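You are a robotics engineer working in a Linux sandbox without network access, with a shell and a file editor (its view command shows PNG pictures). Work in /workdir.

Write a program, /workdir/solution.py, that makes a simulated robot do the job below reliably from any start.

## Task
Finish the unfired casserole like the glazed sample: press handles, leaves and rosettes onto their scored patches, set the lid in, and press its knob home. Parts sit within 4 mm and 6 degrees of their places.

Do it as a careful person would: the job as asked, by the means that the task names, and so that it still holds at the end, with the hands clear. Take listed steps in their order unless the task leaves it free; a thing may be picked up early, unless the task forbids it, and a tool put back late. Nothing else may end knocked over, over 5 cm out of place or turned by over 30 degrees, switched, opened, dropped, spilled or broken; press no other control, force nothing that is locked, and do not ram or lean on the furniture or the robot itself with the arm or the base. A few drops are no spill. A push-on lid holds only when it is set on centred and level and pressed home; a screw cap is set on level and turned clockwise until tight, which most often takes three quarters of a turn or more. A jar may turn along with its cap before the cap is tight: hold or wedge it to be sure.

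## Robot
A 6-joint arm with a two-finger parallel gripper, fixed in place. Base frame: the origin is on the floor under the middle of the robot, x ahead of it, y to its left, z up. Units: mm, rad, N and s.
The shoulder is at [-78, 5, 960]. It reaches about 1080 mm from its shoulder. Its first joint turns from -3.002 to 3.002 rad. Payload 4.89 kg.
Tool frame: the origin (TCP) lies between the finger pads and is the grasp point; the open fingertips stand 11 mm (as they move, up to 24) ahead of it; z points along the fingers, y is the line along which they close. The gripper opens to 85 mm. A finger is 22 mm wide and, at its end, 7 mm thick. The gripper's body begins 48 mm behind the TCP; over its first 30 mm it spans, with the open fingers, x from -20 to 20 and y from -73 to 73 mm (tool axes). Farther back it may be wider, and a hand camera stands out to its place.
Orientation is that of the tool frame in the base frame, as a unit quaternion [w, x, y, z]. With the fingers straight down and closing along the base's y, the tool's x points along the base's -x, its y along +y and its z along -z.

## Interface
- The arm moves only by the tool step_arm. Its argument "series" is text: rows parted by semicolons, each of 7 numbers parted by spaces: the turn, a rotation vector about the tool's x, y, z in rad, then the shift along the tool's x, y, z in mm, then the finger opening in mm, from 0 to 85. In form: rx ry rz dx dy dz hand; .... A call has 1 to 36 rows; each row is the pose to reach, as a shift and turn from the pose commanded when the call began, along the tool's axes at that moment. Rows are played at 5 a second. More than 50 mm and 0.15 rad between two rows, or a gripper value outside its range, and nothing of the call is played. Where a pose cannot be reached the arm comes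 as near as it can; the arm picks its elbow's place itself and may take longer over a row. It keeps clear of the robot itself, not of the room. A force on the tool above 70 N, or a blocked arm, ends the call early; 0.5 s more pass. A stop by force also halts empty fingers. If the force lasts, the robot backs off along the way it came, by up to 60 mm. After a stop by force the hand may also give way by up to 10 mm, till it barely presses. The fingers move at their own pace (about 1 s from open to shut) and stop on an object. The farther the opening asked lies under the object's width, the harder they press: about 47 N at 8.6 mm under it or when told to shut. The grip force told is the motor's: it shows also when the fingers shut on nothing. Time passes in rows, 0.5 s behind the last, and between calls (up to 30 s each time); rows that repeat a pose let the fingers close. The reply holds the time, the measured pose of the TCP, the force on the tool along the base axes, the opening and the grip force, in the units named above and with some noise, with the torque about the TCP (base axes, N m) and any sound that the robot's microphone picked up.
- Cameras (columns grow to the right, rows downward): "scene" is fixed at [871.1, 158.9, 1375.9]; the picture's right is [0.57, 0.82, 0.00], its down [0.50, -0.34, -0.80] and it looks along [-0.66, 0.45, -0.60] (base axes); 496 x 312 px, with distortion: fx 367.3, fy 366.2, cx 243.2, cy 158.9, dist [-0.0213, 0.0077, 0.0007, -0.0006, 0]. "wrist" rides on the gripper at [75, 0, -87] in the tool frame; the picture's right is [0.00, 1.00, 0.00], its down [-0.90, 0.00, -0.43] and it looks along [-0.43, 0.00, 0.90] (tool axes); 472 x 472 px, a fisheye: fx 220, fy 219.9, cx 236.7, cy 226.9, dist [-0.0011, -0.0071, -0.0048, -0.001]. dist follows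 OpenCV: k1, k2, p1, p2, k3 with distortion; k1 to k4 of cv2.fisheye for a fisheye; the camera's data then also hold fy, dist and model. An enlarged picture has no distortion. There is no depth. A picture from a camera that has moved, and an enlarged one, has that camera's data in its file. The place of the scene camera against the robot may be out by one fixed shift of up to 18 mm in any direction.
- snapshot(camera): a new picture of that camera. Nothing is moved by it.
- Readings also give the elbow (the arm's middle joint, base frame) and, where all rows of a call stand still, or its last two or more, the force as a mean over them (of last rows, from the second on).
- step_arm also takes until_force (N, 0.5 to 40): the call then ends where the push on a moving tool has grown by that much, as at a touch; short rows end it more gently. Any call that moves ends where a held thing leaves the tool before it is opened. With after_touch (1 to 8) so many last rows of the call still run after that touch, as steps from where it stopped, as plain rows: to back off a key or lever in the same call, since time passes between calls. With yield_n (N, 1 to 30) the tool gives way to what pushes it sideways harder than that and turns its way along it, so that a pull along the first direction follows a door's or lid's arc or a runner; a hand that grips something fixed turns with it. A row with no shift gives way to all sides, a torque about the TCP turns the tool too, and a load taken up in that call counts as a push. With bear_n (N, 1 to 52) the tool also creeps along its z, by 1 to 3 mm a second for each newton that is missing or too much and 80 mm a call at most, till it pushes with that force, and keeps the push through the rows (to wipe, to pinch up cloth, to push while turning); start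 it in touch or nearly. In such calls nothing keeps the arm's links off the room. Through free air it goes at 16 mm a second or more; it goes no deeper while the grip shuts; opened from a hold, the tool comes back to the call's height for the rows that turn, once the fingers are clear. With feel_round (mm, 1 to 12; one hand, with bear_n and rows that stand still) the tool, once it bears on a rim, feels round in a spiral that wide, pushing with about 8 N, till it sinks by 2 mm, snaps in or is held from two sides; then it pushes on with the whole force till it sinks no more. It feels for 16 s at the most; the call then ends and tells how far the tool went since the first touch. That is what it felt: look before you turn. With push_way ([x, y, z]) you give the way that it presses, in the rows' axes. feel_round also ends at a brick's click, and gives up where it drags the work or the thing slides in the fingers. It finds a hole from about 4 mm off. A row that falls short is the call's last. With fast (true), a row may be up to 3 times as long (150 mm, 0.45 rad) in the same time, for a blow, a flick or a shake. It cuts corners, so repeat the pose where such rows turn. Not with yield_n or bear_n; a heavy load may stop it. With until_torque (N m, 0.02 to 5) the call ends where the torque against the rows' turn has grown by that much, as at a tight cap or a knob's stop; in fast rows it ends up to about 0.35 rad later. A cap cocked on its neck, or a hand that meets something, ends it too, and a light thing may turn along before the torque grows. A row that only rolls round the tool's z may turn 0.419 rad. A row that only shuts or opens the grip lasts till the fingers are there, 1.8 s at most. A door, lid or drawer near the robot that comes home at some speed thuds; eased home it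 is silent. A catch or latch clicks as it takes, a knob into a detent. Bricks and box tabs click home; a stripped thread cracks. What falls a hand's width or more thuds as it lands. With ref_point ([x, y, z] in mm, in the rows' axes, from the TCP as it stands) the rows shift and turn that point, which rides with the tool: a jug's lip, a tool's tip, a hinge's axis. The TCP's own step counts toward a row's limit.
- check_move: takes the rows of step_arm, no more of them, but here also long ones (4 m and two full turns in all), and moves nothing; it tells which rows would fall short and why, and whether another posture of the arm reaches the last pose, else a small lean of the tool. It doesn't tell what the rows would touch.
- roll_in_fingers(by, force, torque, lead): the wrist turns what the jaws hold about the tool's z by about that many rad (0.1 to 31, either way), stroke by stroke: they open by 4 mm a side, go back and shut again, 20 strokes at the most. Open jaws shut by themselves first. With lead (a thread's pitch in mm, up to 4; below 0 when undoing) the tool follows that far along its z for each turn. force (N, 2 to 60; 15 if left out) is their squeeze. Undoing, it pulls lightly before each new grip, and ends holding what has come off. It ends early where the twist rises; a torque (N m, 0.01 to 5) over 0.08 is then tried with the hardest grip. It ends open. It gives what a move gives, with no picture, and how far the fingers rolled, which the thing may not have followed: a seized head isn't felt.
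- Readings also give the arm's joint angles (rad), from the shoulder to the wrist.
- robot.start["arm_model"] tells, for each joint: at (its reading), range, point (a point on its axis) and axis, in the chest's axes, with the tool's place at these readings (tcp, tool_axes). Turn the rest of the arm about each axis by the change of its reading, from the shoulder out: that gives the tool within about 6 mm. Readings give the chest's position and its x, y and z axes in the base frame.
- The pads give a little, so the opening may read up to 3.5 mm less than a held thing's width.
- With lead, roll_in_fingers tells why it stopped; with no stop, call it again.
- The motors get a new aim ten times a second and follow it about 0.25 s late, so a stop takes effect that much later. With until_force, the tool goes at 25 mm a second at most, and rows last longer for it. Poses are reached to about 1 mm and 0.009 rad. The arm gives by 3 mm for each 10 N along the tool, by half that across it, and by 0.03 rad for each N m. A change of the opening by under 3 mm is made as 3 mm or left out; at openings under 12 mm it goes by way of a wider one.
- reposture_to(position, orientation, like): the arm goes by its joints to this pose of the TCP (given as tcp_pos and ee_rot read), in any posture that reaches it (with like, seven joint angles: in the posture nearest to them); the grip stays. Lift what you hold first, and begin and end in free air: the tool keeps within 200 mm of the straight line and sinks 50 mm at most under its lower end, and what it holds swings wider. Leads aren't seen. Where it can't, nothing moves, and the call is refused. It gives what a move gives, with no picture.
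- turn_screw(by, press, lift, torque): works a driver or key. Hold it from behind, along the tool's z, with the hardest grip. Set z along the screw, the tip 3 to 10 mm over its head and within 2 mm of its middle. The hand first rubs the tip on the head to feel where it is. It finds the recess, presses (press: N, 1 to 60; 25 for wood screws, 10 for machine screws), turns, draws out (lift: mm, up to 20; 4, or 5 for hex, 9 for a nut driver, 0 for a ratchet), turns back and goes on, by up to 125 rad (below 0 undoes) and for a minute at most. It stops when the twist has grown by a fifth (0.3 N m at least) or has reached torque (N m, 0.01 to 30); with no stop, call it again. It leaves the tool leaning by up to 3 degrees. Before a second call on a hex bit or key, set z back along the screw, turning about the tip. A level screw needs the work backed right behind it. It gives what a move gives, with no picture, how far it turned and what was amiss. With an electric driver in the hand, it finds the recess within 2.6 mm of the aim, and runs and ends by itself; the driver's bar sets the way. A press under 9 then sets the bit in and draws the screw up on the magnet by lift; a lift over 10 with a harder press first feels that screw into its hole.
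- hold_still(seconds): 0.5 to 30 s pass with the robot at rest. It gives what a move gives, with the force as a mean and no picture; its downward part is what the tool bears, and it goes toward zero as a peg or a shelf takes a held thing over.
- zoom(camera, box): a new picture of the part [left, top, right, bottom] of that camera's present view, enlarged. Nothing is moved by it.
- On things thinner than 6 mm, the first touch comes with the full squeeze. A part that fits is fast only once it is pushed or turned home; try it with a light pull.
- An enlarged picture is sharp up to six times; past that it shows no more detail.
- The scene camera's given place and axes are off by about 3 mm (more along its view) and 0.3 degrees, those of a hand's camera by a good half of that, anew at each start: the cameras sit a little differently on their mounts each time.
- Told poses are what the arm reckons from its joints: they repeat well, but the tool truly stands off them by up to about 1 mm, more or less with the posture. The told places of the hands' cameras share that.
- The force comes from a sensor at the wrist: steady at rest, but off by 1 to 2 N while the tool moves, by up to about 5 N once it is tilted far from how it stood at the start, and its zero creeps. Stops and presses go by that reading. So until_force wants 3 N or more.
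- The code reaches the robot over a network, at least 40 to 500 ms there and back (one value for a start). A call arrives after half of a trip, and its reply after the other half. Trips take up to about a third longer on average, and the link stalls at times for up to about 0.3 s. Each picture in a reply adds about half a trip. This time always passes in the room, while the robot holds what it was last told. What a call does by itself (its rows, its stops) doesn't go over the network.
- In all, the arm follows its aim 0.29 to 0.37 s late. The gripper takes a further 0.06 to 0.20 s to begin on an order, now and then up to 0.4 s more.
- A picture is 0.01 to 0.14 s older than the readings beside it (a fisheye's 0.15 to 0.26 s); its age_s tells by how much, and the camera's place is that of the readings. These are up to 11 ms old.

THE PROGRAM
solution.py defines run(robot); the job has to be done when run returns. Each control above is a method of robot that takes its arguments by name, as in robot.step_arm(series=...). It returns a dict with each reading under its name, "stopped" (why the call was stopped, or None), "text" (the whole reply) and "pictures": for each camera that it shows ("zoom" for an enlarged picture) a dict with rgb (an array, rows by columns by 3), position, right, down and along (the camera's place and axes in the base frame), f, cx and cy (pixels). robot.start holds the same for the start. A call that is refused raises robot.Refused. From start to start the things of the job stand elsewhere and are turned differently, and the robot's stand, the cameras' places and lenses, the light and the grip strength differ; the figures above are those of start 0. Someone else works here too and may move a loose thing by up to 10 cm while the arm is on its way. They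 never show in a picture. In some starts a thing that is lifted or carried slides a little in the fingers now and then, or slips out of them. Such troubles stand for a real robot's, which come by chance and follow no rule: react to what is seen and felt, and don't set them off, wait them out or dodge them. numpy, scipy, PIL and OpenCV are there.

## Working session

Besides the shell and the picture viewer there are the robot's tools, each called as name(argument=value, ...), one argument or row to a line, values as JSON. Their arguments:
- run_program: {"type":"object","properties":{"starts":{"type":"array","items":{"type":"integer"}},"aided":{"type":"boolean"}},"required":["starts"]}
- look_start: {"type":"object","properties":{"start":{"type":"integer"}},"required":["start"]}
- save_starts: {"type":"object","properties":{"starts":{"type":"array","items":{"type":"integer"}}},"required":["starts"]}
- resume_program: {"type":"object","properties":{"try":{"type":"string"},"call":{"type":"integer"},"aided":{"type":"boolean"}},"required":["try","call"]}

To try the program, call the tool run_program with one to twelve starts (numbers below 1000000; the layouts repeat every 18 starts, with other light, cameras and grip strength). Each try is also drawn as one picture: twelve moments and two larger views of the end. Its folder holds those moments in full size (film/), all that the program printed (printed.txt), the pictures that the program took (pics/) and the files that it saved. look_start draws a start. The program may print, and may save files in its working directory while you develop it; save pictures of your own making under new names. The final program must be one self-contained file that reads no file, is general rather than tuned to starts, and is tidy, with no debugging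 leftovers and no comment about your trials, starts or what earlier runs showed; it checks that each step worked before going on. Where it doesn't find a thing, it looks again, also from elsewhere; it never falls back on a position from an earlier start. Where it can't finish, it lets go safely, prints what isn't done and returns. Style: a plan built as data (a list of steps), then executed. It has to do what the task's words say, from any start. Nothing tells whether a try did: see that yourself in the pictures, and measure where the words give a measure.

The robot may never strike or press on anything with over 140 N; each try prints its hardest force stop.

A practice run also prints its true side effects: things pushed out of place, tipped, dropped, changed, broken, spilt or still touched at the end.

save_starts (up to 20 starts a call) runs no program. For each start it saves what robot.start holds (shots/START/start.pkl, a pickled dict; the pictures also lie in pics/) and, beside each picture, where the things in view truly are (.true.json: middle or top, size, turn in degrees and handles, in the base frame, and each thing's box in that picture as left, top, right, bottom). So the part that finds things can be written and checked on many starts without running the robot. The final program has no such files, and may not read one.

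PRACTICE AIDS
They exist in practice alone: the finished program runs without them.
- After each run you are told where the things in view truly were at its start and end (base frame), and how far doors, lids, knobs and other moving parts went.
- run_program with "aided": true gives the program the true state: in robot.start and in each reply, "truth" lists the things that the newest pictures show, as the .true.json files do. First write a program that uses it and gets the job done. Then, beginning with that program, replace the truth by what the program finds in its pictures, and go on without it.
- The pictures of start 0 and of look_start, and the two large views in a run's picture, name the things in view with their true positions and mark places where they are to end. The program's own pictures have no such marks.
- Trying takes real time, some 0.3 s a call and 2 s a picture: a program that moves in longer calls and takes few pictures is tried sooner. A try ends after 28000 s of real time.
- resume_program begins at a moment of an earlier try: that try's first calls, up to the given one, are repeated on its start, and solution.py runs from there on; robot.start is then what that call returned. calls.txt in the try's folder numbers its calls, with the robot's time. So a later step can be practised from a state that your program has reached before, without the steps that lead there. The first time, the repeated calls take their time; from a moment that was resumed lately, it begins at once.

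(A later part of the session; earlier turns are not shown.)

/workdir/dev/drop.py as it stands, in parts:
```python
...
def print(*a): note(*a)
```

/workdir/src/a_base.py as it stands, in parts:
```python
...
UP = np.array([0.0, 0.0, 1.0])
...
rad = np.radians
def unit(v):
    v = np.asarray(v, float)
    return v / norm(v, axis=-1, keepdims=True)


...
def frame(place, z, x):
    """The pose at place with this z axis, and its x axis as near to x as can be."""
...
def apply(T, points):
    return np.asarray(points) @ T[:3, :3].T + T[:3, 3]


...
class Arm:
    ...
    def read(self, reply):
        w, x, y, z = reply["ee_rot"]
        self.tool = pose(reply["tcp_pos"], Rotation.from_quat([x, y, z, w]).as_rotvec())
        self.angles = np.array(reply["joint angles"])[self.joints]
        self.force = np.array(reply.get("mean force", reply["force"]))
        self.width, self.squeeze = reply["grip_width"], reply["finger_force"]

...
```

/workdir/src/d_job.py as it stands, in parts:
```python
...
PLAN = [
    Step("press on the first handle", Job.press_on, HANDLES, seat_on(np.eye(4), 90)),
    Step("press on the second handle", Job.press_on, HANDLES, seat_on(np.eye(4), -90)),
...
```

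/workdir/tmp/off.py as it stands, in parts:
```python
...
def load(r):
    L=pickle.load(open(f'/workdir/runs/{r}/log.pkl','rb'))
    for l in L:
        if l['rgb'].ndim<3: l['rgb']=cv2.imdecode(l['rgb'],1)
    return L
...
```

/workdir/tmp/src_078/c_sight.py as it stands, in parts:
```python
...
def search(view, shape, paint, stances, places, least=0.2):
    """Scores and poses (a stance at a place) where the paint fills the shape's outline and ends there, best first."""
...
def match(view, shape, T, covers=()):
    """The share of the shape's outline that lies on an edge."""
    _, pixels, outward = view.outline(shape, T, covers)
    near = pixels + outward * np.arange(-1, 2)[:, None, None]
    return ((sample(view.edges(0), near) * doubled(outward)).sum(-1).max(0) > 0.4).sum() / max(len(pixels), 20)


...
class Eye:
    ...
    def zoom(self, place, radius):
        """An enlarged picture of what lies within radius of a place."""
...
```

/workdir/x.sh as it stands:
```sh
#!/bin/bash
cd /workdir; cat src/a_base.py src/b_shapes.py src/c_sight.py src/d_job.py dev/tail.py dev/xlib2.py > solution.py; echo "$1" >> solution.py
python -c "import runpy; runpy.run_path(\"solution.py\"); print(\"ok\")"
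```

resume_program(
  try="079_start46",
  call=117,
  aided=true,
)

```text
start 46: the program ran to its end; ended at 264 s after 2 calls; force stops 0; side effects: none; picture: runs/080_start46/film.png
truly, at the start (base frame, mm): loop handle middle [555.0, 568.0, 780.0], turned 41.0 degrees; loop handle middle [607.0, 508.0, 780.0], turned 41.0 degrees; clay leaf middle [494.0, 516.0, 769.0], turned -49.0 degrees; clay leaf middle [546.0, 455.0, 769.0], turned -49.0 degrees; clay rosette middle [434.0, 464.0, 769.0], turned -49.0 degrees; clay rosette middle [486.0, 403.0, 769.0], turned -49.0 degrees; knobless lid middle [301.0, 934.0, 757.0], turned 103.0 degrees; clay knob middle [143.0, 748.0, 754.0], turned -154.0 degrees; slate slab middle [520.0, 486.0, 752.0], turned -49.0 degrees; unfired casserole middle [385.0, 675.0, 803.0], turned -45.0 degrees; red tape gun middle [704.0, 342.0, 769.0], turned 55.0 degrees
truly, at the end (base frame, mm): loop handle middle [452.0, 610.0, 843.0], turned 46.0 degrees; loop handle middle [170.0, 828.0, 747.0], turned 173.0 degrees; clay leaf middle [494.0, 516.0, 769.0], turned -49.0 degrees; clay leaf middle [546.0, 455.0, 769.0], turned -49.0 degrees; clay rosette middle [434.0, 464.0, 769.0], turned -49.0 degrees; clay rosette middle [486.0, 403.0, 769.0], turned -49.0 degrees; knobless lid middle [301.0, 934.0, 757.0], turned 103.0 degrees; clay knob middle [143.0, 748.0, 754.0], turned -154.0 degrees; unfired casserole middle [381.0, 678.0, 803.0], turned -44.0 degrees; yellow witness cone middle [84.0, 890.0, 774.0], turned -45.0 degrees; pink witness cone middle [58.0, 864.0, 774.0], turned -45.0 degrees; dark cone rack middle [57.0, 863.0, 748.0], turned 45.0 degrees; white witness cone middle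 [33.0, 839.0, 774.0], turned -45.0 degrees; little red pot middle [158.0, 1030.0, 769.0], turned -45.0 degrees; glazed sample middle [527.0, 986.0, 929.0], turned -45.0 degrees; sample plinth middle [527.0, 986.0, 795.0], turned -45.0 degrees
truly, parts that move: brown carton left top flap turns from 90 (shut) to 0 (open) degrees: 0 at the start, 0 to 0 on the way, 0 at the end; brown carton left wall turns from 90 (shut) to 0 (open) degrees: 2 at the start, 2 to 2 on the way, 2 at the end; brown carton left bottom flap turns from 90 (shut) to 0 (open) degrees: 0 at the start, 0 to 0 on the way, 0 at the end
t: 262.2 | tcp_pos: [279.2, 775.6, 886.2] | ee_rot: [0.239, -0.38, 0.813, -0.37] | force: [1.8, -2.3, -0.5] | wrist_torque: [0.12, 0.1, 0.15] | grip_width: 15.2 | finger_force: 0.1 | joint angles: [1.353, 1.157, 0.0, 0.557, 1.306, 2.412, 0.665] | elbow: [136.9, 382.0, 1131.0] | joints allow a turn about the tool's z of: [2.269, -3.665] | chest position: [0.0, -0.1, 959.8] | chest axes: [[1.0, 0.0, 0.0], [0.0, 1.0, 0.0], [0.0, 0.0, 1.0]]
```

```bash
cd /workdir && cat > solution.py <<'E'
import numpy as np
def run(robot):
    def show(tag, r):
        t = robot.snapshot(camera="wrist")["truth"]
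        t = t if isinstance(t, list) else sum(t.values(), [])
        print(tag, r["force"], r["grip_width"], r["finger_force"], r["stopped"], [(x.get("middle"), x.get("turn")) for x in t if "handle" in str(x.get("name")) or "casserole" in str(x.get("name"))])
    show("start", dict(robot.start, stopped=None))
    robot.zoom(camera="wrist", box=[186,230,286,330])
    n = np.array([np.sin(np.radians(10)), 0, -np.cos(np.radians(10))])
    for i in range(3):
        show("wait", robot.step_arm(series="0 0 0 0 0 0 15.4;0 0 0 0 0 0 15.4"))
E
```

```text
(no output)
```

resume_program(
  try="079_start46",
  call=116,
  aided=true,
)

```text
start 46: the program ran to its end; ended at 268 s after 8 calls; force stops 0; side effects: none; picture: runs/081_start46/film.png
truly, at the start (base frame, mm): loop handle middle [555.0, 568.0, 780.0], turned 41.0 degrees; loop handle middle [607.0, 508.0, 780.0], turned 41.0 degrees; clay leaf middle [494.0, 516.0, 769.0], turned -49.0 degrees; clay leaf middle [546.0, 455.0, 769.0], turned -49.0 degrees; clay rosette middle [434.0, 464.0, 769.0], turned -49.0 degrees; clay rosette middle [486.0, 403.0, 769.0], turned -49.0 degrees; knobless lid middle [301.0, 934.0, 757.0], turned 103.0 degrees; clay knob middle [143.0, 748.0, 754.0], turned -154.0 degrees; slate slab middle [520.0, 486.0, 752.0], turned -49.0 degrees; unfired casserole middle [385.0, 675.0, 803.0], turned -45.0 degrees; red tape gun middle [704.0, 342.0, 769.0], turned 55.0 degrees
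truly, at the end (base frame, mm): loop handle middle [452.0, 609.0, 843.0], turned 46.0 degrees; loop handle middle [311.0, 746.0, 844.0], turned 46.0 degrees; clay leaf middle [494.0, 516.0, 769.0], turned -49.0 degrees; clay leaf middle [546.0, 455.0, 769.0], turned -49.0 degrees; clay rosette middle [434.0, 464.0, 769.0], turned -49.0 degrees; clay rosette middle [486.0, 403.0, 769.0], turned -49.0 degrees; knobless lid middle [301.0, 934.0, 757.0], turned 103.0 degrees; clay knob middle [143.0, 748.0, 754.0], turned -154.0 degrees; unfired casserole middle [381.0, 678.0, 803.0], turned -44.0 degrees; yellow witness cone middle [84.0, 890.0, 774.0], turned -45.0 degrees; pink witness cone middle [58.0, 864.0, 774.0], turned -45.0 degrees; dark cone rack middle [57.0, 863.0, 748.0], turned 45.0 degrees; white witness cone middle [33.0, 839.0, 774.0], turned -45.0 degrees; little red pot middle [158.0, 1030.0, 769.0], turned -45.0 degrees; glazed sample middle [527.0, 986.0, 929.0], turned -45.0 degrees; sample plinth middle [527.0, 986.0, 795.0], turned -45.0 degrees
truly, parts that move: brown carton left top flap turns from 90 (shut) to 0 (open) degrees: 0 at the start, 0 to 0 on the way, 0 at the end; brown carton left wall turns from 90 (shut) to 0 (open) degrees: 2 at the start, 2 to 2 on the way, 2 at the end; brown carton left bottom flap turns from 90 (shut) to 0 (open) degrees: 0 at the start, 0 to 0 on the way, 0 at the end
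start [1.7, -2.4, -0.4] 15.2 0.1 None [(None, None), (None, None), (None, None)]
wait [1.5, -2.6, -0.5] 15.2 0.1 None [(None, None), (None, None), (None, None)]
wait [1.5, -2.5, -0.5] 15.2 0.0 None [(None, None), (None, None), (None, None)]
wait [1.5, -2.4, -0.4] 15.2 0.1 None [(None, None), (None, None), (None, None)]
```

```bash
cd /workdir && python - <<'E'
import json,glob
print(json.dumps(json.load(open(sorted(glob.glob('shots/0/pics/*wrist.true.json'))[0])))[:400])
E
./x.sh '
def truth(j, word="handle"):
    t = j.robot.snapshot(camera="wrist")["truth"]
    return [{k: v for k, v in x.items() if k not in ("box", "size_mm", "size")} for x in t if word in str(x)]
def body(j):
    a = j.arm; n = level(rad(136)) * np.sin(rad(46)) + UP * np.cos(rad(46)); T = a.aim
    a.still(3, 27)
    a.move(moved(T, 22 * n), step=4); a.move(moved(T, 45 * n), step=15)
    _print(truth(j))
    for k in range(2):
        a.move(moved(T, 30 * n), step=5)
        r = a.play([moved(T, 45 * n)]); _print(np.round(apply(inv(T), a.tool[:3, 3]), 1), r["force"])
    a.move(T, step=4); a.still(4, 15.4); _print(truth(j))
    for k in range(3):
        a.move(moved(T, 45 * n), step=15); _print(k, truth(j))
        a.move(T, step=2, touch=3)
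'
```

```text
{"time_s": 0.0, "things": [{"name": "loop handle", "centre": [552.0, 565.0, 780.0], "size": [58.0, 16.0, 33.0], "yaw": 46.0, "tilt": 0, "foot_top_z": [764.0, 796.0]}, {"name": "loop handle", "centre": [609.0, 509.0, 780.0], "size": [58.0, 16.0, 33.0], "yaw": 46.0, "tilt": 0, "foot_top_z": [764.0, 796.0]}, {"name": "clay leaf", "centre": [496.0, 508.0, 769.0], "size": [32.0, 17.0, 8.0], "yaw": -44.
ok
```

resume_program(
  try="079_start46",
  call=116,
  aided=true,
)

```text
start 46: the program ran to its end; ended at 307 s after 22 calls; force stops 0; side effects: none; picture: runs/082_start46/film.png
truly, at the start (base frame, mm): loop handle middle [555.0, 568.0, 780.0], turned 41.0 degrees; loop handle middle [607.0, 508.0, 780.0], turned 41.0 degrees; clay leaf middle [494.0, 516.0, 769.0], turned -49.0 degrees; clay leaf middle [546.0, 455.0, 769.0], turned -49.0 degrees; clay rosette middle [434.0, 464.0, 769.0], turned -49.0 degrees; clay rosette middle [486.0, 403.0, 769.0], turned -49.0 degrees; knobless lid middle [301.0, 934.0, 757.0], turned 103.0 degrees; clay knob middle [143.0, 748.0, 754.0], turned -154.0 degrees; slate slab middle [520.0, 486.0, 752.0], turned -49.0 degrees; unfired casserole middle [385.0, 675.0, 803.0], turned -45.0 degrees; red tape gun middle [704.0, 342.0, 769.0], turned 55.0 degrees
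truly, at the end (base frame, mm): loop handle middle [452.0, 610.0, 843.0], turned 46.0 degrees; loop handle middle [230.0, 684.0, 747.0], turned 141.0 degrees; clay leaf middle [494.0, 516.0, 769.0], turned -49.0 degrees; clay leaf middle [546.0, 455.0, 769.0], turned -49.0 degrees; clay rosette middle [434.0, 464.0, 769.0], turned -49.0 degrees; clay rosette middle [486.0, 403.0, 769.0], turned -49.0 degrees; knobless lid middle [301.0, 934.0, 757.0], turned 103.0 degrees; clay knob middle [143.0, 748.0, 754.0], turned -154.0 degrees; unfired casserole middle [381.0, 678.0, 803.0], turned -44.0 degrees; yellow witness cone middle [84.0, 890.0, 774.0], turned -45.0 degrees; pink witness cone middle [58.0, 864.0, 774.0], turned -45.0 degrees; dark cone rack middle [57.0, 863.0, 748.0], turned 45.0 degrees; white witness cone middle [33.0, 839.0, 774.0], turned -45.0 degrees; little red pot middle [158.0, 1030.0, 769.0], turned -45.0 degrees; glazed sample middle [527.0, 986.0, 929.0], turned -45.0 degrees; sample plinth middle [527.0, 986.0, 795.0], turned -45.0 degrees
bless lid', 'centre': [301.0, 934.0, 757.0], 'yaw': 103.0, 'tilt': 0, 'foot_top_z': [740.0, 775.0], 'handles': [[301.0, 934.0, 769.0]]}, {'name': 'little red pot', 'centre': [158.0, 1030.0, 769.0], 'yaw': -45.0, 'tilt': 0, 'foot_top_z': [740.0, 798.0], 'handles': [[183.0, 1005.0, 794.0]]}]
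[ -7.2  -3.3 -44.3] [1.8, -2.3, -0.5]
[ -6.9  -4.  -44.7] [1.3, -2.5, -0.3]
[{'name': 'loop handle', 'centre': [452.0, 609.0, 843.0], 'yaw': 46.0, 'tilt': 46, 'foot_top_z': [826.0, 861.0]}, {'name': 'loop handle', 'centre': [311.0, 746.0, 844.0], 'yaw': 46.0, 'tilt': 46, 'foot_top_z': [826.0, 861.0]}, {'name': 'knobless lid', 'centre': [301.0, 934.0, 757.0], 'yaw': 103.0, 'tilt': 0, 'foot_top_z': [740.0, 775.0], 'handles': [[301.0, 934.0, 769.0]]}, {'name': 'little red pot', 'centre': [158.0, 1030.0, 769.0], 'yaw': -45.0, 'tilt': 0, 'foot_top_z': [740.0, 798.0], 'handles': [[183.0, 1005.0, 794.0]]}]
0 [{'name': 'loop handle', 'centre': [452.0, 610.0, 843.0], 'yaw': 46.0, 'tilt': 46, 'foot_top_z': [826.0, 861.0]}, {'name': 'loop handle', 'centre': [230.0, 684.0, 747.0], 'yaw': 141.0, 'tilt': 96, 'foot_top_z': [737.0, 756.0]}, {'name': 'knobless lid', 'centre': [301.0, 934.0, 757.0], 'yaw': 103.0, 'tilt': 0, 'foot_top_z': [740.0, 775.0], 'handles': [[301.0, 934.0, 769.0]]}, {'name': 'little red pot', 'centre': [158.0, 1030.0, 769.0], 'yaw': -45.0, 'tilt': 0, 'foot_top_z': [740.0, 798.0], 'handles': [[183.0, 1005.0, 794.0]]}]
1 [{'name': 'loop handle', 'centre': [452.0, 610.0, 843.0], 'yaw': 46.0, 'tilt': 46, 'foot_top_z': [826.0, 861.0]}, {'name': 'loop handle', 'centre': [230.0, 684.0, 747.0], 'yaw': 141.0, 'tilt': 96, 'foot_top_z': [737.0, 756.0]}, {'name': 'knobless lid', 'centre': [301.0, 934.0, 757.0], 'yaw': 103.0, 'tilt': 0, 'foot_top_z': [740.0, 775.0], 'handles': [[301.0, 934.0, 769.0]]}, {'name': 'little red pot', 'centre': [158.0, 1030.0, 769.0], 'yaw': -45.0, 'tilt': 0, 'foot_top_z': [740.0, 798.0], 'handles': [[183.0, 1005.0, 794.0]]}]
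2 [{'name': 'loop handle', 'centre': [452.0, 610.0, 843.0], 'yaw': 46.0, 'tilt': 46, 'foot_top_z': [826.0, 861.0]}, {'name': 'loop handle', 'centre': [230.0, 684.0, 747.0], 'yaw': 141.0, 'tilt': 96, 'foot_top_z': [737.0, 756.0]}, {'name': 'knobless lid', 'centre': [301.0, 934.0, 757.0], 'yaw': 103.0, 'tilt': 0, 'foot_top_z': [740.0, 775.0], 'handles': [[301.0, 934.0, 769.0]]}, {'name': 'little red pot', 'centre': [158.0, 1030.0, 769.0], 'yaw': -45.0, 'tilt': 0, 'foot_top_z': [740.0, 798.0], 'handles': [[183.0, 1005.0, 794.0]]}]
```

```bash
cd /workdir && cat > solution.py <<'E'
def run(robot):
    s = robot.start
    print(s["force"], s["grip_width"], s["finger_force"], [l for l in s["text"].split("\n") if "heard" in l or "stop" in l])
E
```

```text
(no output)
```

resume_program(
  try="079_start42",
  call=166,
  aided=true,
)

```text
start 42: the program ran to its end; ended at 333 s after 0 calls; force stops 0; side effects: cas rosette0 is still touched; picture: runs/083_start42/film.png
truly, at the start (base frame, mm): loop handle middle [346.0, 592.0, 780.0], turned 49.0 degrees; loop handle middle [407.0, 540.0, 780.0], turned 49.0 degrees; clay leaf middle [294.0, 531.0, 769.0], turned -41.0 degrees; clay leaf middle [355.0, 479.0, 769.0], turned -41.0 degrees; clay rosette middle [242.0, 471.0, 769.0], turned -41.0 degrees; clay rosette middle [303.0, 418.0, 769.0], turned -41.0 degrees; knobless lid middle [75.0, 887.0, 757.0], turned 58.0 degrees; clay knob middle [-133.0, 759.0, 754.0], turned -142.0 degrees; slate slab middle [325.0, 505.0, 752.0], turned -41.0 degrees; red tape gun middle [491.0, 342.0, 769.0], turned 55.0 degrees; unfired casserole middle [173.0, 675.0, 803.0], turned -45.0 degrees
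truly, at the end (base frame, mm): loop handle middle [81.0, 759.0, 747.0], turned 47.0 degrees; loop handle middle [241.0, 606.0, 844.0], turned 45.0 degrees; clay leaf middle [82.0, 688.0, 836.0], turned -99.0 degrees; clay leaf middle [185.0, 586.0, 836.0], turned -171.0 degrees; clay rosette middle [90.0, 632.0, 834.0], turned 34.0 degrees; clay rosette middle [131.0, 595.0, 836.0], turned 64.0 degrees; knobless lid middle [75.0, 887.0, 757.0], turned 58.0 degrees; clay knob middle [-133.0, 759.0, 754.0], turned -142.0 degrees; unfired casserole middle [172.0, 675.0, 803.0], turned -45.0 degrees; slate slab middle [325.0, 505.0, 752.0], turned -41.0 degrees; pink witness cone middle [-154.0, 864.0, 774.0], turned -45.0 degrees; white witness cone middle [-179.0, 839.0, 774.0], turned -45.0 degrees; yellow witness cone middle [-129.0, 890.0, 774.0], turned -45.0 degrees; dark cone rack middle [-156.0, 863.0, 748.0], turned 45.0 degrees; glazed sample middle [315.0, 986.0, 929.0], turned -45.0 degrees; sample plinth middle [315.0, 986.0, 795.0], turned -45.0 degrees
truly, parts that move: brown carton left top flap turns from 90 (shut) to 0 (open) degrees: 0 at the start, 0 to 0 on the way, 0 at the end; brown carton left wall turns from 90 (shut) to 0 (open) degrees: 2 at the start, 2 to 2 on the way, 2 at the end; brown carton left bottom flap turns from 90 (shut) to 0 (open) degrees: 0 at the start, 0 to 0 on the way, 0 at the end; brown carton front bottom flap turns from 90 (shut) to 0 (open) degrees: 0 at the start, 0 to 0 on the way, 0 at the end
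[0.0, -2.1, 1.1] 27.5 0.0 []
```

resume_program(
  try="079_start42",
  call=150,
  aided=true,
)

```text
start 42: the program ran to its end; ended at 312 s after 0 calls; force stops 0; side effects: cas rosette0 is still touched; picture: runs/084_start42/film.png
truly, at the start (base frame, mm): loop handle middle [346.0, 592.0, 780.0], turned 49.0 degrees; loop handle middle [407.0, 540.0, 780.0], turned 49.0 degrees; clay leaf middle [294.0, 531.0, 769.0], turned -41.0 degrees; clay leaf middle [355.0, 479.0, 769.0], turned -41.0 degrees; clay rosette middle [242.0, 471.0, 769.0], turned -41.0 degrees; clay rosette middle [303.0, 418.0, 769.0], turned -41.0 degrees; knobless lid middle [75.0, 887.0, 757.0], turned 58.0 degrees; clay knob middle [-133.0, 759.0, 754.0], turned -142.0 degrees; slate slab middle [325.0, 505.0, 752.0], turned -41.0 degrees; red tape gun middle [491.0, 342.0, 769.0], turned 55.0 degrees; unfired casserole middle [173.0, 675.0, 803.0], turned -45.0 degrees
truly, at the end (base frame, mm): loop handle middle [81.0, 759.0, 747.0], turned 48.0 degrees; loop handle middle [241.0, 606.0, 844.0], turned 45.0 degrees; clay leaf middle [83.0, 688.0, 836.0], turned -99.0 degrees; clay leaf middle [185.0, 587.0, 836.0], turned -172.0 degrees; clay rosette middle [87.0, 633.0, 840.0], turned 44.0 degrees; clay rosette middle [131.0, 595.0, 836.0], turned 63.0 degrees; knobless lid middle [75.0, 887.0, 757.0], turned 58.0 degrees; clay knob middle [-133.0, 759.0, 754.0], turned -142.0 degrees; unfired casserole middle [172.0, 676.0, 803.0], turned -45.0 degrees; slate slab middle [325.0, 505.0, 752.0], turned -41.0 degrees; pink witness cone middle [-154.0, 864.0, 774.0], turned -45.0 degrees; white witness cone middle [-179.0, 839.0, 774.0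], turned -45.0 degrees; yellow witness cone middle [-129.0, 890.0, 774.0], turned -45.0 degrees; dark cone rack middle [-156.0, 863.0, 748.0], turned 45.0 degrees; glazed sample middle [315.0, 986.0, 929.0], turned -45.0 degrees; sample plinth middle [315.0, 986.0, 795.0], turned -45.0 degrees
truly, parts that move: brown carton left top flap turns from 90 (shut) to 0 (open) degrees: 0 at the start, 0 to 0 on the way, 0 at the end; brown carton left wall turns from 90 (shut) to 0 (open) degrees: 2 at the start, 2 to 2 on the way, 2 at the end; brown carton left bottom flap turns from 90 (shut) to 0 (open) degrees: 0 at the start, 0 to 0 on the way, 0 at the end; brown carton front bottom flap turns from 90 (shut) to 0 (open) degrees: 0 at the start, 0 to 0 on the way, 0 at the end
[-0.1, -1.9, 1.4] 23.5 18.5 []
```

```bash
cd /workdir && python tmp/sh.py 079_start42:48,50,54,55,57,59 3 480 raw; sed -n 110,138p runs/079_start42/calls.txt | paste -sd' '
```

```text
110 234.9 s step_arm 111 235.0 s zoom 112 235.1 s zoom 113 240.9 s step_arm 114 241.0 s zoom 115 241.3 s zoom 116 247.5 s step_arm 117 247.6 s zoom 118 250.2 s step_arm 119 250.2 s zoom 120 252.8 s step_arm 121 260.7 s step_arm 122 261.8 s step_arm 123 261.8 s zoom 124 263.0 s step_arm 125 264.3 s step_arm 126 268.8 s step_arm 127 270.1 s step_arm 128 270.2 s zoom 129 270.4 s zoom 130 273.0 s step_arm 131 273.0 s zoom 132 273.2 s zoom 133 274.4 s step_arm 134 275.9 s step_arm 135 283.8 s step_arm 136 284.9 s step_arm 137 284.9 s zoom 138 285.1 s zoom
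```

View /workdir/tmp/m.png

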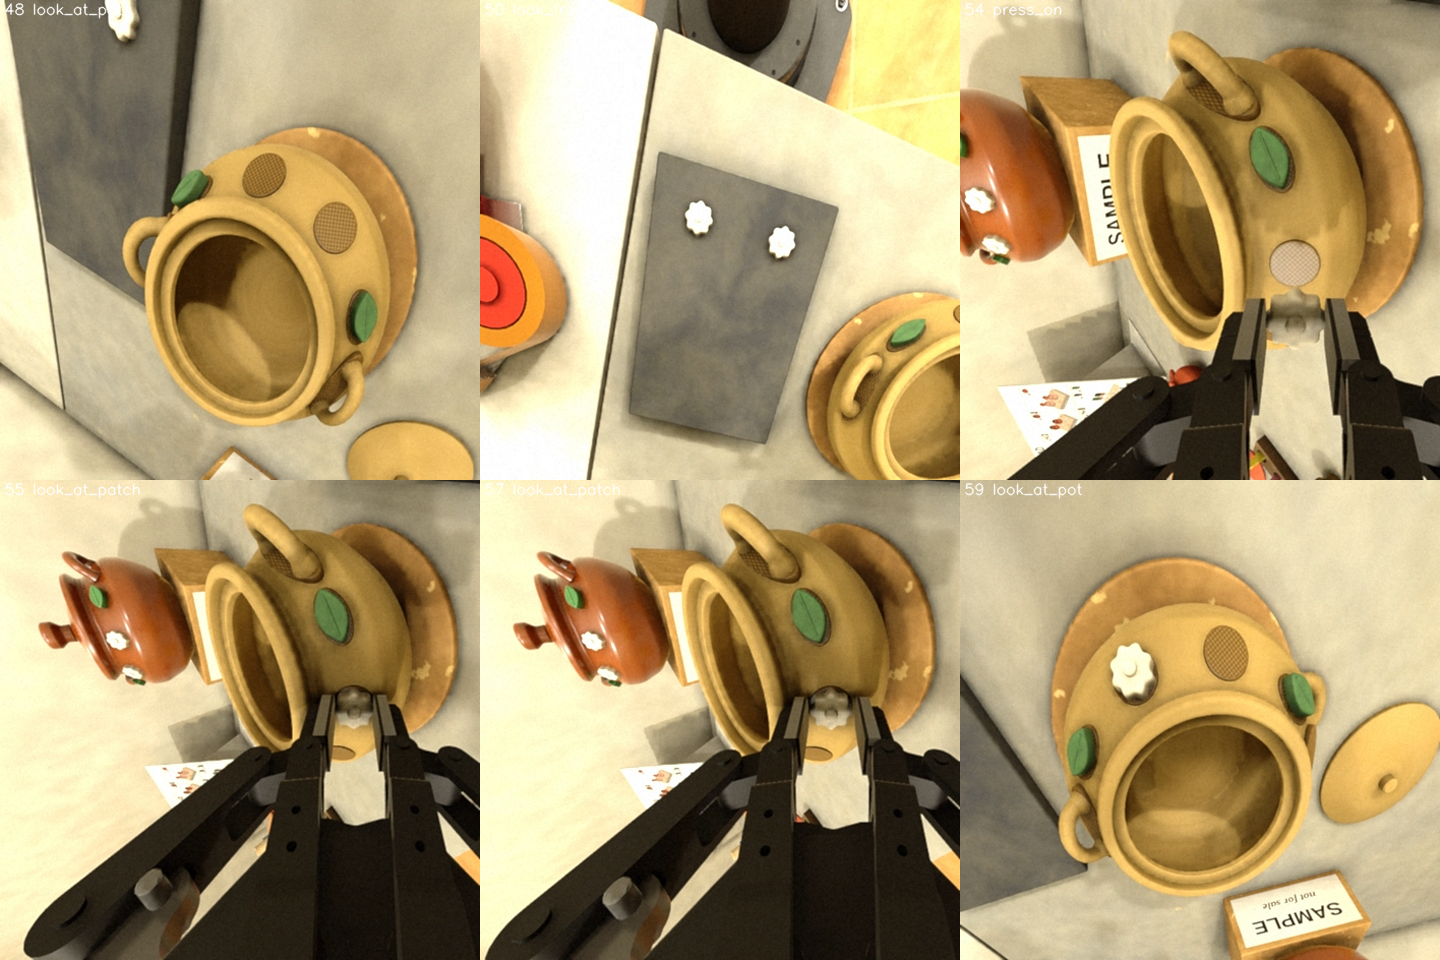

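resume_program(
  try="079_start42",
  call=125,
  aided=true,
)

```text
start 42: the program ran to its end; ended at 264 s after 0 calls; force stops 0; side effects: cas rosette1 is still touched; picture: runs/085_start42/film.png
truly, at the start (base frame, mm): loop handle middle [346.0, 592.0, 780.0], turned 49.0 degrees; loop handle middle [407.0, 540.0, 780.0], turned 49.0 degrees; clay leaf middle [294.0, 531.0, 769.0], turned -41.0 degrees; clay leaf middle [355.0, 479.0, 769.0], turned -41.0 degrees; clay rosette middle [242.0, 471.0, 769.0], turned -41.0 degrees; clay rosette middle [303.0, 418.0, 769.0], turned -41.0 degrees; knobless lid middle [75.0, 887.0, 757.0], turned 58.0 degrees; clay knob middle [-133.0, 759.0, 754.0], turned -142.0 degrees; slate slab middle [325.0, 505.0, 752.0], turned -41.0 degrees; red tape gun middle [491.0, 342.0, 769.0], turned 55.0 degrees; unfired casserole middle [173.0, 675.0, 803.0], turned -45.0 degrees
truly, at the end (base frame, mm): loop handle middle [103.0, 745.0, 843.0], turned 45.0 degrees; loop handle middle [241.0, 605.0, 844.0], turned 45.0 degrees; clay leaf middle [83.0, 687.0, 836.0], turned -99.0 degrees; clay leaf middle [185.0, 586.0, 836.0], turned -171.0 degrees; clay rosette middle [242.0, 471.0, 769.0], turned -41.0 degrees; clay rosette middle [128.0, 589.0, 842.0], turned 64.0 degrees; knobless lid middle [75.0, 887.0, 757.0], turned 58.0 degrees; clay knob middle [-133.0, 759.0, 754.0], turned -142.0 degrees; unfired casserole middle [172.0, 675.0, 803.0], turned -45.0 degrees; slate slab middle [325.0, 505.0, 752.0], turned -41.0 degrees; pink witness cone middle [-154.0, 864.0, 774.0], turned -45.0 degrees; white witness cone middle [-179.0, 839.0, 774.0], turned -45.0 degrees; yellow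 witness cone middle [-129.0, 890.0, 774.0], turned -45.0 degrees; dark cone rack middle [-156.0, 863.0, 748.0], turned 45.0 degrees; red tape gun middle [491.0, 342.0, 769.0], turned 55.0 degrees
truly, parts that move: brown carton left top flap turns from 90 (shut) to 0 (open) degrees: 0 at the start, 0 to 0 on the way, 0 at the end; brown carton left wall turns from 90 (shut) to 0 (open) degrees: 2 at the start, 2 to 2 on the way, 2 at the end; brown carton left bottom flap turns from 90 (shut) to 0 (open) degrees: 0 at the start, 0 to 0 on the way, 0 at the end; brown carton front bottom flap turns from 90 (shut) to 0 (open) degrees: 0 at the start, 0 to 0 on the way, 0 at the end
[0.2, -1.3, -0.2] 24.0 17.3 []
```

resume_program(
  try="079_start42",
  call=129,
  aided=true,
)

```text
start 42: the program ran to its end; ended at 270 s after 0 calls; force stops 0; side effects: cas rosette1 is still touched; picture: runs/086_start42/film.png
truly, at the start (base frame, mm): loop handle middle [346.0, 592.0, 780.0], turned 49.0 degrees; loop handle middle [407.0, 540.0, 780.0], turned 49.0 degrees; clay leaf middle [294.0, 531.0, 769.0], turned -41.0 degrees; clay leaf middle [355.0, 479.0, 769.0], turned -41.0 degrees; clay rosette middle [242.0, 471.0, 769.0], turned -41.0 degrees; clay rosette middle [303.0, 418.0, 769.0], turned -41.0 degrees; knobless lid middle [75.0, 887.0, 757.0], turned 58.0 degrees; clay knob middle [-133.0, 759.0, 754.0], turned -142.0 degrees; slate slab middle [325.0, 505.0, 752.0], turned -41.0 degrees; red tape gun middle [491.0, 342.0, 769.0], turned 55.0 degrees; unfired casserole middle [173.0, 675.0, 803.0], turned -45.0 degrees
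truly, at the end (base frame, mm): loop handle middle [102.0, 752.0, 762.0], turned 63.0 degrees; loop handle middle [241.0, 605.0, 844.0], turned 45.0 degrees; clay leaf middle [82.0, 687.0, 836.0], turned -99.0 degrees; clay leaf middle [185.0, 585.0, 836.0], turned -171.0 degrees; clay rosette middle [242.0, 471.0, 769.0], turned -41.0 degrees; clay rosette middle [131.0, 594.0, 836.0], turned 64.0 degrees; knobless lid middle [75.0, 887.0, 757.0], turned 58.0 degrees; clay knob middle [-133.0, 759.0, 754.0], turned -142.0 degrees; unfired casserole middle [172.0, 674.0, 803.0], turned -45.0 degrees; slate slab middle [325.0, 505.0, 752.0], turned -41.0 degrees; pink witness cone middle [-154.0, 864.0, 774.0], turned -45.0 degrees; white witness cone middle [-179.0, 839.0, 774.0], turned -45.0 degrees; yellow witness cone middle [-129.0, 890.0, 774.0], turned -45.0 degrees; dark cone rack middle [-156.0, 863.0, 748.0], turned 45.0 degrees; red tape gun middle [491.0, 342.0, 769.0], turned 55.0 degrees
[0.1, -4.1, 2.4] 24.0 18.0 []
```

```bash
cd /workdir && grep -l "not on its seat" runs/*/notes.txt | while read f; do echo $(echo $f | cut -d/ -f2) $(grep "not on its seat" $f | sed 's/press on the //; s/: the.*seat//' | paste -sd';'); done; ls runs | grep -c .; grep -h "heard" runs/07[189]*/notes.txt | sed 's/#.*//' | sort | uniq -c
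```

```text
062_start18 second handle #90 c219
062_start19 set the lid in #118 c266
068_start100 second handle #63 c167
072_start103 second handle #133 c333
079_start42 second handle #85 c198
079_start46 second handle #48 c123
178
     27       heard: snap 
```

```bash
cd /workdir && awk '/found handle/{p=1} p{print} /not on its seat/{exit}' runs/062_start18/notes.txt | cut -c1-100 | sed 's/^ *//' | paste -sd'|' | cut -c1-3000; sed -n 124,128p runs/079_start42/calls.txt; python - <<'E'
import pickle,numpy as np
np.set_printoptions(precision=2,suppress=True)
L=pickle.load(open('/workdir/runs/079_start42/log.pkl','rb'))
for i in (54,55,56,57): print(i,L[i]['tool'][:3,3],L[i]['tool'][:3,2])
E
```

```text
found handle 552.3,566.3,765.0 45.7 1.00 -1.0 #7 c15|handle at 552.2,565.6,765.0 lean 0.00 10.8 22.5 #9 c20|touch 2.3,-0.4,-0.2,-0.1 proud 0.65 #12 c28|touch 0.7,-0.2,-0.1,-0.8 proud -0.2 #14 c35|force 4.0 #14 c36|eased 0.9,-0.1,-0.1,-0.8 gap 1.5 #16 c39|check 0.6,-0.2,-0.9,0.2 0.78,1.00 #18 c44|found handle 609.2,510.4,765.0 45.5 1.00 -1.0 #20 c47|handle at 609.6,509.6,765.0 lean 10.0 11.3 20.7 #22 c52|touch -0.4,0.6,0.1,-0.1 proud 0.11 #25 c63|force 3.7 #25 c63|eased -0.2,0.7,0.3,-0.5 gap 2.3 #27 c66|check -0.6,0.0,-2.2,-1.3 0.73,1.00 #29 c71|found leaf 553.3,453.0,765.0 135.6 1.00 0.59 #31 c74|leaf at 553.5,452.4,765.0 lean 0.00 16.8 21.4 #33 c79|press on the first leaf: it slipped out of the fingers #33 c80|found leaf 410.6,552.6,740.0 34.4 1.00 0.41 #35 c87|leaf at 410.9,552.1,740.0 lean 15.0 32.0 17.1 #38 c95|found leaf 575.4,471.5,765.0 41.9 1.00 0.62 #40 c105|found leaf 496.1,509.4,765.0 135.6 1.00 0.63 #42 c108|leaf at 496.1,508.8,765.0 lean 0.00 16.8 20.9 #44 c114|touch -0.5,-0.2,0.0,0.1 proud 1.1 #47 c123|force 3.5 #47 c123|eased 0.2,-0.3,0.0,-0.6 gap 2.0 #49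 c126|check -0.3,0.2,0.0,-0.5 0.99,1.00 #51 c131|found leaf 575.4,471.5,765.0 42.0 1.00 0.55 #53 c135|leaf at 576.0,471.4,765.0 lean 0.00 16.8 20.6 #55 c140|touch -0.2,0.5,-0.2,0.2 proud 1.7 #58 c149|force 3.4 #58 c149|eased 0.1,0.4,-0.3,0.7 gap 2.2 #60 c152|check -0.0,0.1,0.0,0.4 0.99,1.00 #62 c157|found rosette 440.0,451.8,765.0 0.99 1.00 0.42 #64 c160|rosette at 440.5,451.4,765.0 lean 0.00 23.9 20.4 #66 c165|touch -1.6,-0.1,-0.1,-1.0 proud 0.99 #69 c174|force 4.7 #69 c175|eased -1.4,-0.1,-0.2,-0.8 gap 1.9 #71 c178|check -1.0,-0.2,-0.0,-0.7 0.84,0.82 #73 c184|found rosette 497.4,395.6,765.0 0.71 1.00 0.42 #75 c187|rosette at 497.6,395.7,765.0 lean 0.00 23.9 20.3 #77 c192|touch 1.3,0.4,0.1,0.2 proud 1.3 #80 c201|force 3.5 #80 c201|eased 0.65,0.27,0.13,0.09 gap 1.8 #82 c204|check 0.6,0.1,0.0,-0.1 0.83,1.00 #84 c209|check 0.6,-0.2,-1.7,0.8 0.75,1.00 #86 c212|check 1.5,2.1,-1.1,-3.9 0.31,0.80 #88 c216|check 6.5,-2.0,-0.8,17.5 0.15,0.37 #90 c219|press on the second handle: the handle is not on its seat #90 c219
124 263.0 s step_arm
125 264.3 s step_arm
126 268.8 s step_arm
127 270.1 s step_arm
128 270.2 s zoom
54 [108.7 549.6 884.1] [ 0.32  0.64 -0.69]
55 [123.5 579.4 851.9] [ 0.32  0.64 -0.7 ]
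56 [123.5 579.4 851.9] [ 0.32  0.64 -0.7 ]
57 [123.  578.9 852.7] [ 0.32  0.64 -0.7 ]
```

```bash
cd /workdir && cat > tmp/gap.py <<'E'
import sys,pickle,glob,re
exec(open('/workdir/src/a_base.py').read())
np.set_printoptions(precision=1,suppress=True,linewidth=200)
SEAT = frame((87.3, 0, 93.3), (np.sin(rad(46)), 0, np.cos(rad(46))), (0, 1, 0))
rows=[]
for d in sorted(sum((glob.glob(f'runs/{r}_*') for r in sys.argv[1].split(',')),[])):
    L=pickle.load(open(d+'/log.pkl','rb')); kind=None; n=0
    for l in open(d+'/notes.txt'):
        m=re.match(r'(handle|leaf|rosette) at',l)
        if m: kind=m[1]; n=0
        if 'force' in l: force=float(l.split()[1])
        if 'eased' in l:
            n+=1
            i=int(re.search(r'#(\d+)',l)[1]); a,b=L[i-2],L[i]
            pa,pb=a['fits'][0][1],b['fits'][0][1]; Pa,Pb=a['fits'][1][1],b['fits'][1][1]
            nrm=pa[:3,2]; dh=unit(nrm*nrm[2]-UP); h=25 if kind=='handle' else 2.5
            rows.append((d[5:],kind,n,force,float(l.split('gap')[1].split()[0]),a['w'],b['w'],(b['tool']-a['tool'])[:3,3]@dh,(b['tool']-a['tool'])[:3,3]@nrm,(apply(pb,UP*h)-apply(pa,UP*h))@dh,(Pb-Pa)[:3,3]@dh))
for k in ('handle','leaf','rosette'):
    R=[r for r in rows if r[1]==k]; print(k,len(R),'first tries',sum(r[2]==1 for r in R),'gap<0.8',sum(r[4]<0.8 for r in R),'tool shift',np.percentile([r[7] for r in R],[0,10,50,90,100]))
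    for r in R:
        if r[4]<1.2: print('  ',r[0],r[2],'F,gap,w0,w1,tool_dh,tool_n,part_dh,pot_dh',np.array(r[3:]))
E
python tmp/gap.py 071,078,079 | sed 's/F,gap,w0,w1,tool_dh,tool_n,part_dh,pot_dh//'
```

```text
handle 71 first tries 58 gap<0.8 15 tool shift [-1.2 -0.9  0.1  0.7  1.3]
   078_start34 1  [ 3.4 -0.9 10.8 14.8  0.1 -0.2  2.8  0.3]
   078_start34 2  [ 4.2  0.2 11.2 15.2  0.9 -0.8  2.6 -0.2]
   078_start35 1  [ 5.   0.  11.3 16.1  0.1  0.4  2.5  0.3]
   078_start35 2  [ 4.1 -0.2 11.3 14.9  0.1  0.2  2.2  0.2]
   078_start37 1  [ 3.6  0.5 11.2 14.8 -0.9 -1.9  0.4 -0.3]
   078_start37 2  [ 3.2  0.5 10.8 14.8 -0.4 -0.4  0.9  0.1]
   078_start37 3  [ 4.2  1.  11.2 15.2 -0.5 -1.3  0.6  0.3]
   078_start38 1  [ 3.2  1.  10.9 15.2 -0.8 -1.2  0.2  0.1]
   078_start41 1  [ 3.2  1.  10.8 14.8 -0.4 -1.   0.4  0.4]
   079_start42 1  [ 4.8  0.1 11.1 15.1  0.8 -1.2  2.6  1.2]
   079_start46 1  [ 5.4 -0.5 10.8 14.8  0.4  0.6  2.7  0.7]
   079_start49 1  [ 3.5  0.7 10.6 15.2 -1.1 -1.3  0.2  0.2]
   079_start49 2  [ 3.6  0.6 11.  15.2 -0.4 -1.8  1.   0.5]
   079_start49 3  [ 4.5  0.5 11.  15.2 -0.9 -1.8  0.6  0.1]
   079_start49 4  [ 4.5 -0.2 11.  14.8 -1.1 -1.1  0.9  0.4]
   079_start49 5  [ 5.6 -0.3 11.  14.8  0.1 -1.4  2.3  0.1]
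   079_start49 1  [ 3.1  0.6 10.6 14.8 -1.2 -1.7 -0.  -0.2]
   079_start49 2  [ 4.5  0.9 10.6 14.8 -0.9 -2.1  0.  -0.1]
   079_start51 1  [ 3.4  1.  10.9 14.8 -0.9 -1.3 -0.1 -0.1]
   079_start52 1  [ 3.3 -0.1 10.8 14.9 -0.1 -1.5  1.9  0.4]
leaf 72 first tries 54 gap<0.8 18 tool shift [-1.2 -0.7 -0.2  0.4  0.8]
   071_start25 1  [ 4.2  0.2 16.8 22.1 -0.1  0.1  2.4  0.5]
   071_start26 1  [ 3.4 -0.2 16.7 22.  -1.   0.9  1.8  0.2]
   071_start26 2  [ 5.6 -0.2 16.7 22.  -0.7  0.3  2.2  0.8]
   078_start34 1  [ 3.7  0.1 16.7 22.   0.   0.2  2.4  0.1]
   078_start39 1  [ 3.7 -0.2 16.8 22.  -1.2  0.5  1.6  0.5]
   078_start40 1  [ 3.9  0.3 16.7 22.   0.   1.5  2.3  0.2]
   079_start43 1  [ 3.3  0.2 16.8 22.1  0.1  0.2  2.6  0. ]
   079_start44 1  [ 5.6  0.1 16.7 21.6  0.1  0.4  2.4  0.2]
   079_start45 1  [ 3.9 -0.1 16.7 22.  -0.1  0.1  2.6  0.1]
   079_start46 1  [ 3.5  0.5 16.8 22.  -0.3  1.1  1.8  0.1]
   079_start46 1  [ 2.5  0.3 16.8 22.   0.5  0.7  2.8  0.1]
   079_start47 1  [ 3.7  0.6 16.7 22.   0.4  0.4  2.5  0. ]
   079_start49 1  [ 3.8  0.1 16.7 22.   0.1 -0.   2.5  0.6]
   079_start50 1  [ 4.1 -0.4 16.8 21.9  0.2  0.3  3.   0.6]
   079_start50 2  [ 4.5 -0.  16.8 21.9  0.2  0.4  2.8  0.2]
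   079_start50 3  [ 4.5 -0.  16.8 21.9 -0.5  1.1  2.1  0.3]
   079_start51 1  [ 4.3  0.2 16.9 22.1 -0.7  0.7  1.7  0.2]
   079_start51 2  [ 4.   0.1 16.9 22.1 -0.5  1.2  2.   0.3]
rosette 62 first tries 54 gap<0.8 9 tool shift [-1.  -0.3  0.2  0.7  1.1]
   071_start28 1  [ 5.   0.6 23.9 27.5 -1.   0.2  0.1  0.2]
   071_start30 1  [ 4.1 -0.1 24.  27.6  0.3  1.1  2.2 -0. ]
   078_start41 1  [ 2.8 -0.2 23.6 27.6 -0.5  1.1  1.5 -0.6]
   078_start41 1  [ 5.4 -0.4 23.6 27.6  0.3  1.4  2.6  0.3]
   079_start42 1  [ 5.3 -0.2 23.5 27.5  0.5  0.3  2.4  0. ]
   079_start46 1  [ 3.5  0.5 24.  27.6 -0.3  1.2  1.  -0.8]
   079_start46 1  [ 4.3  0.3 24.  27.6  0.8  0.7  2.3  0. ]
   079_start50 1  [ 4.  -0.  23.6 27.5  0.3  1.1  2.  -0.3]
   079_start53 1  [ 4.8  0.2 24.1 27.7  0.9  0.3  2.7 -0.5]
```

```bash
cd /workdir && cat >> tmp/gap.py <<'E'
print('---')
for k in ('handle','leaf','rosette'):
    R=np.array([r[3:] for r in rows if r[1]==k]); ok=(R[:,1]>0.8)|(R[:,6]<1)
    print(k,[(lo,f'{ok[m].sum()}/{m.sum()}') for lo in (2,3,3.5,4,4.5,5,5.5) for m in [(R[:,0]>=lo)&(R[:,0]<{2:3,5.5:20}.get(lo,lo+.5))]])
E
python tmp/gap.py 062,071,072,076,078,079 | sed -n '/---/,$p'
```

```text
---
handle [(2, '13/14'), (3, '21/23'), (3.5, '19/21'), (4, '14/18'), (4.5, '11/13'), (5, '5/7'), (5.5, '3/4')]
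leaf [(2, '9/11'), (3, '12/15'), (3.5, '20/29'), (4, '23/28'), (4.5, '10/12'), (5, '3/3'), (5.5, '2/6')]
rosette [(2, '7/8'), (3, '8/8'), (3.5, '18/19'), (4, '19/22'), (4.5, '8/9'), (5, '7/9'), (5.5, '6/6')]
```

```bash
cd /workdir && cat > tmp/gap2.py <<'E'
import sys,glob,re,numpy as np
np.set_printoptions(precision=2,suppress=True,linewidth=200)
rows=[]
for d in sorted(sum((glob.glob(f'runs/{r}_*') for r in sys.argv[1].split(',')),[])):
    T={int(l.split()[0]):float(l.split()[1]) for l in open(d+'/calls.txt') if l[0].isdigit()}
    for l in open(d+'/notes.txt'):
        m=re.match(r'(handle|leaf|rosette) at',l); c=re.search(r' c(\d+)$',l.strip()); c=c and int(c[1])
        if m: kind=m[1]; n=0; nt=0; lean=float(l.split('lean')[1].split()[0])
        if 'proud' in l: e=[float(x) for x in l.split()[1].split(',')]; proud=float(l.split()[3]); ct=c; nt+=1
        if l.startswith('   force'): force=float(l.split()[1]); nb=c-ct
        if 'eased' in l:
            n+=1; e2=[float(x) for x in l.split()[1].split(',')]
            ok=float(l.split('gap')[1].split()[0])>0.8 or abs(e2[1]-e[1])<0.7
            rows.append((kind,ok,n,nt,nb,lean,proud,force,np.hypot(*e[:2]),abs(e[3]))); nt=0
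for k in ('handle','leaf','rosette'):
    R=np.array([r[1:] for r in rows if r[0]==k],float); ok=R[:,0]>0; print(k,ok.sum(),len(ok))
    for j,(name,edges) in enumerate([('try',(1,2,3,9)),('touches',(1,2,9)),('bear calls',(0,1,2,9)),('lean',(0,5,12,40)),('proud',(-9,0,0.5,1,1.5,9)),('force',(0,3.5,4.5,9)),('off',(0,.6,1.2,3)),('turn',(0,.5,1,9))],1):
        print('   ',name,[(a,f'{ok[m].sum()}/{m.sum()}') for a,b in zip(edges,edges[1:]) for m in [(R[:,j]>=a)&(R[:,j]<b)]])
E
python tmp/gap2.py 062,071,072,076,078,079
```

```text
handle 87 100
    try [(1, '74/82'), (2, '8/11'), (3, '5/7')]
    touches [(1, '65/71'), (2, '22/29')]
    bear calls [(0, '42/47'), (1, '29/33'), (2, '16/20')]
    lean [(0, '63/71'), (5, '20/25'), (12, '4/4')]
    proud [(-9, '42/48'), (0, '30/32'), (0.5, '12/16'), (1, '2/2'), (1.5, '1/2')]
    force [(0, '34/37'), (3.5, '34/39'), (4.5, '19/24')]
    off [(0, '20/27'), (0.6, '37/42'), (1.2, '30/31')]
    turn [(0, '56/64'), (0.5, '29/32'), (1, '2/4')]
leaf 79 104
    try [(1, '59/79'), (2, '16/20'), (3, '4/5')]
    touches [(1, '62/84'), (2, '17/20')]
    bear calls [(0, '67/85'), (1, '11/17'), (2, '1/2')]
    lean [(0, '78/103'), (5, '1/1'), (12, '0/0')]
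    proud [(-9, '14/18'), (0, '26/38'), (0.5, '23/27'), (1, '10/13'), (1.5, '6/8')]
    force [(0, '21/26'), (3.5, '43/57'), (4.5, '15/21')]
    off [(0, '34/41'), (0.6, '33/44'), (1.2, '12/19')]
    turn [(0, '49/64'), (0.5, '21/29'), (1, '9/11')]
rosette 73 81
    try [(1, '65/73'), (2, '8/8'), (3, '0/0')]
    touches [(1, '57/61'), (2, '16/20')]
    bear calls [(0, '58/64'), (1, '15/17'), (2, '0/0')]
    lean [(0, '73/81'), (5, '0/0'), (12, '0/0')]
    proud [(-9, '26/27'), (0, '17/18'), (0.5, '18/19'), (1, '7/8'), (1.5, '5/9')]
    force [(0, '15/16'), (3.5, '37/41'), (4.5, '21/24')]
    off [(0, '34/37'), (0.6, '24/28'), (1.2, '15/16')]
    turn [(0, '57/63'), (0.5, '12/14'), (1, '4/4')]
```

```bash
cd /workdir && awk '/found handle/{p=1} p{print} /found leaf/{exit}' runs/079_start51/notes.txt | grep -v "check\|touch\|force" | cut -c1-100 | sed 's/^ *//' | paste -sd'|'; echo; awk '/not on its seat/{p=1} p{print} /found leaf/{exit}' runs/079_start46/notes.txt | grep -v "check\|touch\|force" | cut -c1-110 | sed 's/^ *//'
```

```text
found handle 557.5,582.4,765.0 45.6 #7 c14|press on the first handle: the handle is not where it was #8 c16|found handle 614.4,526.0,765.0 45.8 #14 c27|press on the first handle: the fingers met something beside the handle #15 c30|found handle 581.0,527.0,765.0 41.4 #22 c43|press on the first handle: the fingers met something beside the handle #23 c46|locate handle 581.2,527.2,780.0 0.81 0.88 0.88,0.90,0.86 #40 c72|regrasp 1733.0 -6.7 lean 0.00 -0.8 w 11.4 tip 0.00 room 14.1 #41 c74|width 11.2 19.0 #41 c78|found handle 615.7,525.6,765.0 47.1 #43 c90|handle at 615.7,526.4,765.0 lean 0.00 11.2 18.8 #45 c95|eased 1.1,-0.3,-0.1,-0.0 gap 0.98 #50 c109|found handle 543.2,575.9,765.0 60.1 #54 c118|handle at 543.6,575.9,765.0 lean 10.0 11.2 19.9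 #56 c123|eased -0.0,0.2,0.1,0.1 gap 2.8 #61 c138|found leaf 559.2,469.0,765.0 135.3 #65 c146

press on the second handle: the handle is not on its seat #48 c123
locate handle 724.7,427.0,756.8 31.8 0.45 0.68,0.23,0.43 #61 c140
locate handle 469.8,728.2,758.1 10.9 0.60 0.88,0.35,0.57 #74 c156
locate handle 457.4,741.2,761.5 110.3 0.68 0.76,0.64,0.64 #87 c172
locate handle 466.0,723.3,751.2 127.3 0.50 0.57,0.48,0.46 #89 c176
locate handle 458.2,651.3,761.6 31.0 1.00 1.00 #89 c176
press on the second handle: the handle can be neither pinched nor pushed as it lies #90 c178
locate handle 446.2,588.9,758.3 38.0 0.63 0.80,0.51,0.57 #106 c202
locate handle 450.3,591.3,760.5 44.5 0.61 0.92,0.52,0.38 #108 c208
locate handle 453.9,594.6,756.6 44.7 0.59 0.93,0.36,0.47 #110 c212
locate handle 442.0,586.4,756.1 45.2 0.65 0.86,0.53,0.54 #112 c217
locate handle 455.4,599.1,751.8 69.9 0.56 0.60,0.42,0.65 #114 c222
locate handle 467.5,668.2,781.7 53.3 0.92 0.75,1.00,1.00 #138 c250
press on the second handle: the handle can be neither pinched nor pushed as it lies #139 c252
locate handle 463.2,605.4,755.0 43.8 0.60 0.95,0.45,0.40 #155 c276
locate handle 446.1,594.0,751.7 60.0 0.68 0.85,0.54,0.64 #157 c282
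locate handle 465.3,638.0,734.2 82.1 0.67 0.65,0.70,0.65 #159 c286
locate handle 453.7,597.6,757.0 46.2 0.57 0.79,0.59,0.34 #161 c291
locate handle 724.7,425.9,759.4 37.5 0.41 0.57,0.34,0.32 #174 c308
locate handle 481.7,709.4,755.7 24.2 0.45 0.46,0.49,0.40 #187 c324
locate handle 462.2,613.2,748.4 32.4 0.58 0.74,0.50,0.48 #200 c341
locate handle 463.3,738.4,755.6 14.6 0.57 0.72,0.61,0.38 #202 c345
locate handle 479.5,704.8,766.0 31.3 0.59 0.84,0.27,0.66 #215 c361
locate handle 426.0,298.6,757.0 45.2 0.33 0.33,0.52,0.14 #217 c366
locate handle 238.0,331.3,764.7 25.8 0.27 0.33,0.34,0.15 #230 c390
locate handle 287.3,710.3,764.5 29.3 0.44 0.77,0.28,0.25 #232 c395
locate handle 170.9,828.9,746.5 95.4 0.99 0.98,0.99,1.00 #256 c424
regrasp 215.0 39.7 lean -44.0 51.4 w 57.5 tip 0.00 room 3.0 #257 c427
width 58.4 17.0 #257 c431
locate handle 574.8,536.1,779.2 0.44 0.94 0.85,0.98,1.00 #270 c460
regrasp 1478.0 -6.9 lean 0.00 0.44 w 11.4 tip 0.00 room 13.9 #271 c462
width 11.2 19.9 #271 c466
found handle 491.8,458.3,765.0 59.7 #273 c478
handle at 492.4,458.6,765.0 lean 10.0 11.2 17.2 #275 c483
eased -0.7,0.7,0.1,-0.5 gap 2.2 #280 c496
found leaf 547.4,455.3,765.0 131.1 #284 c504
```

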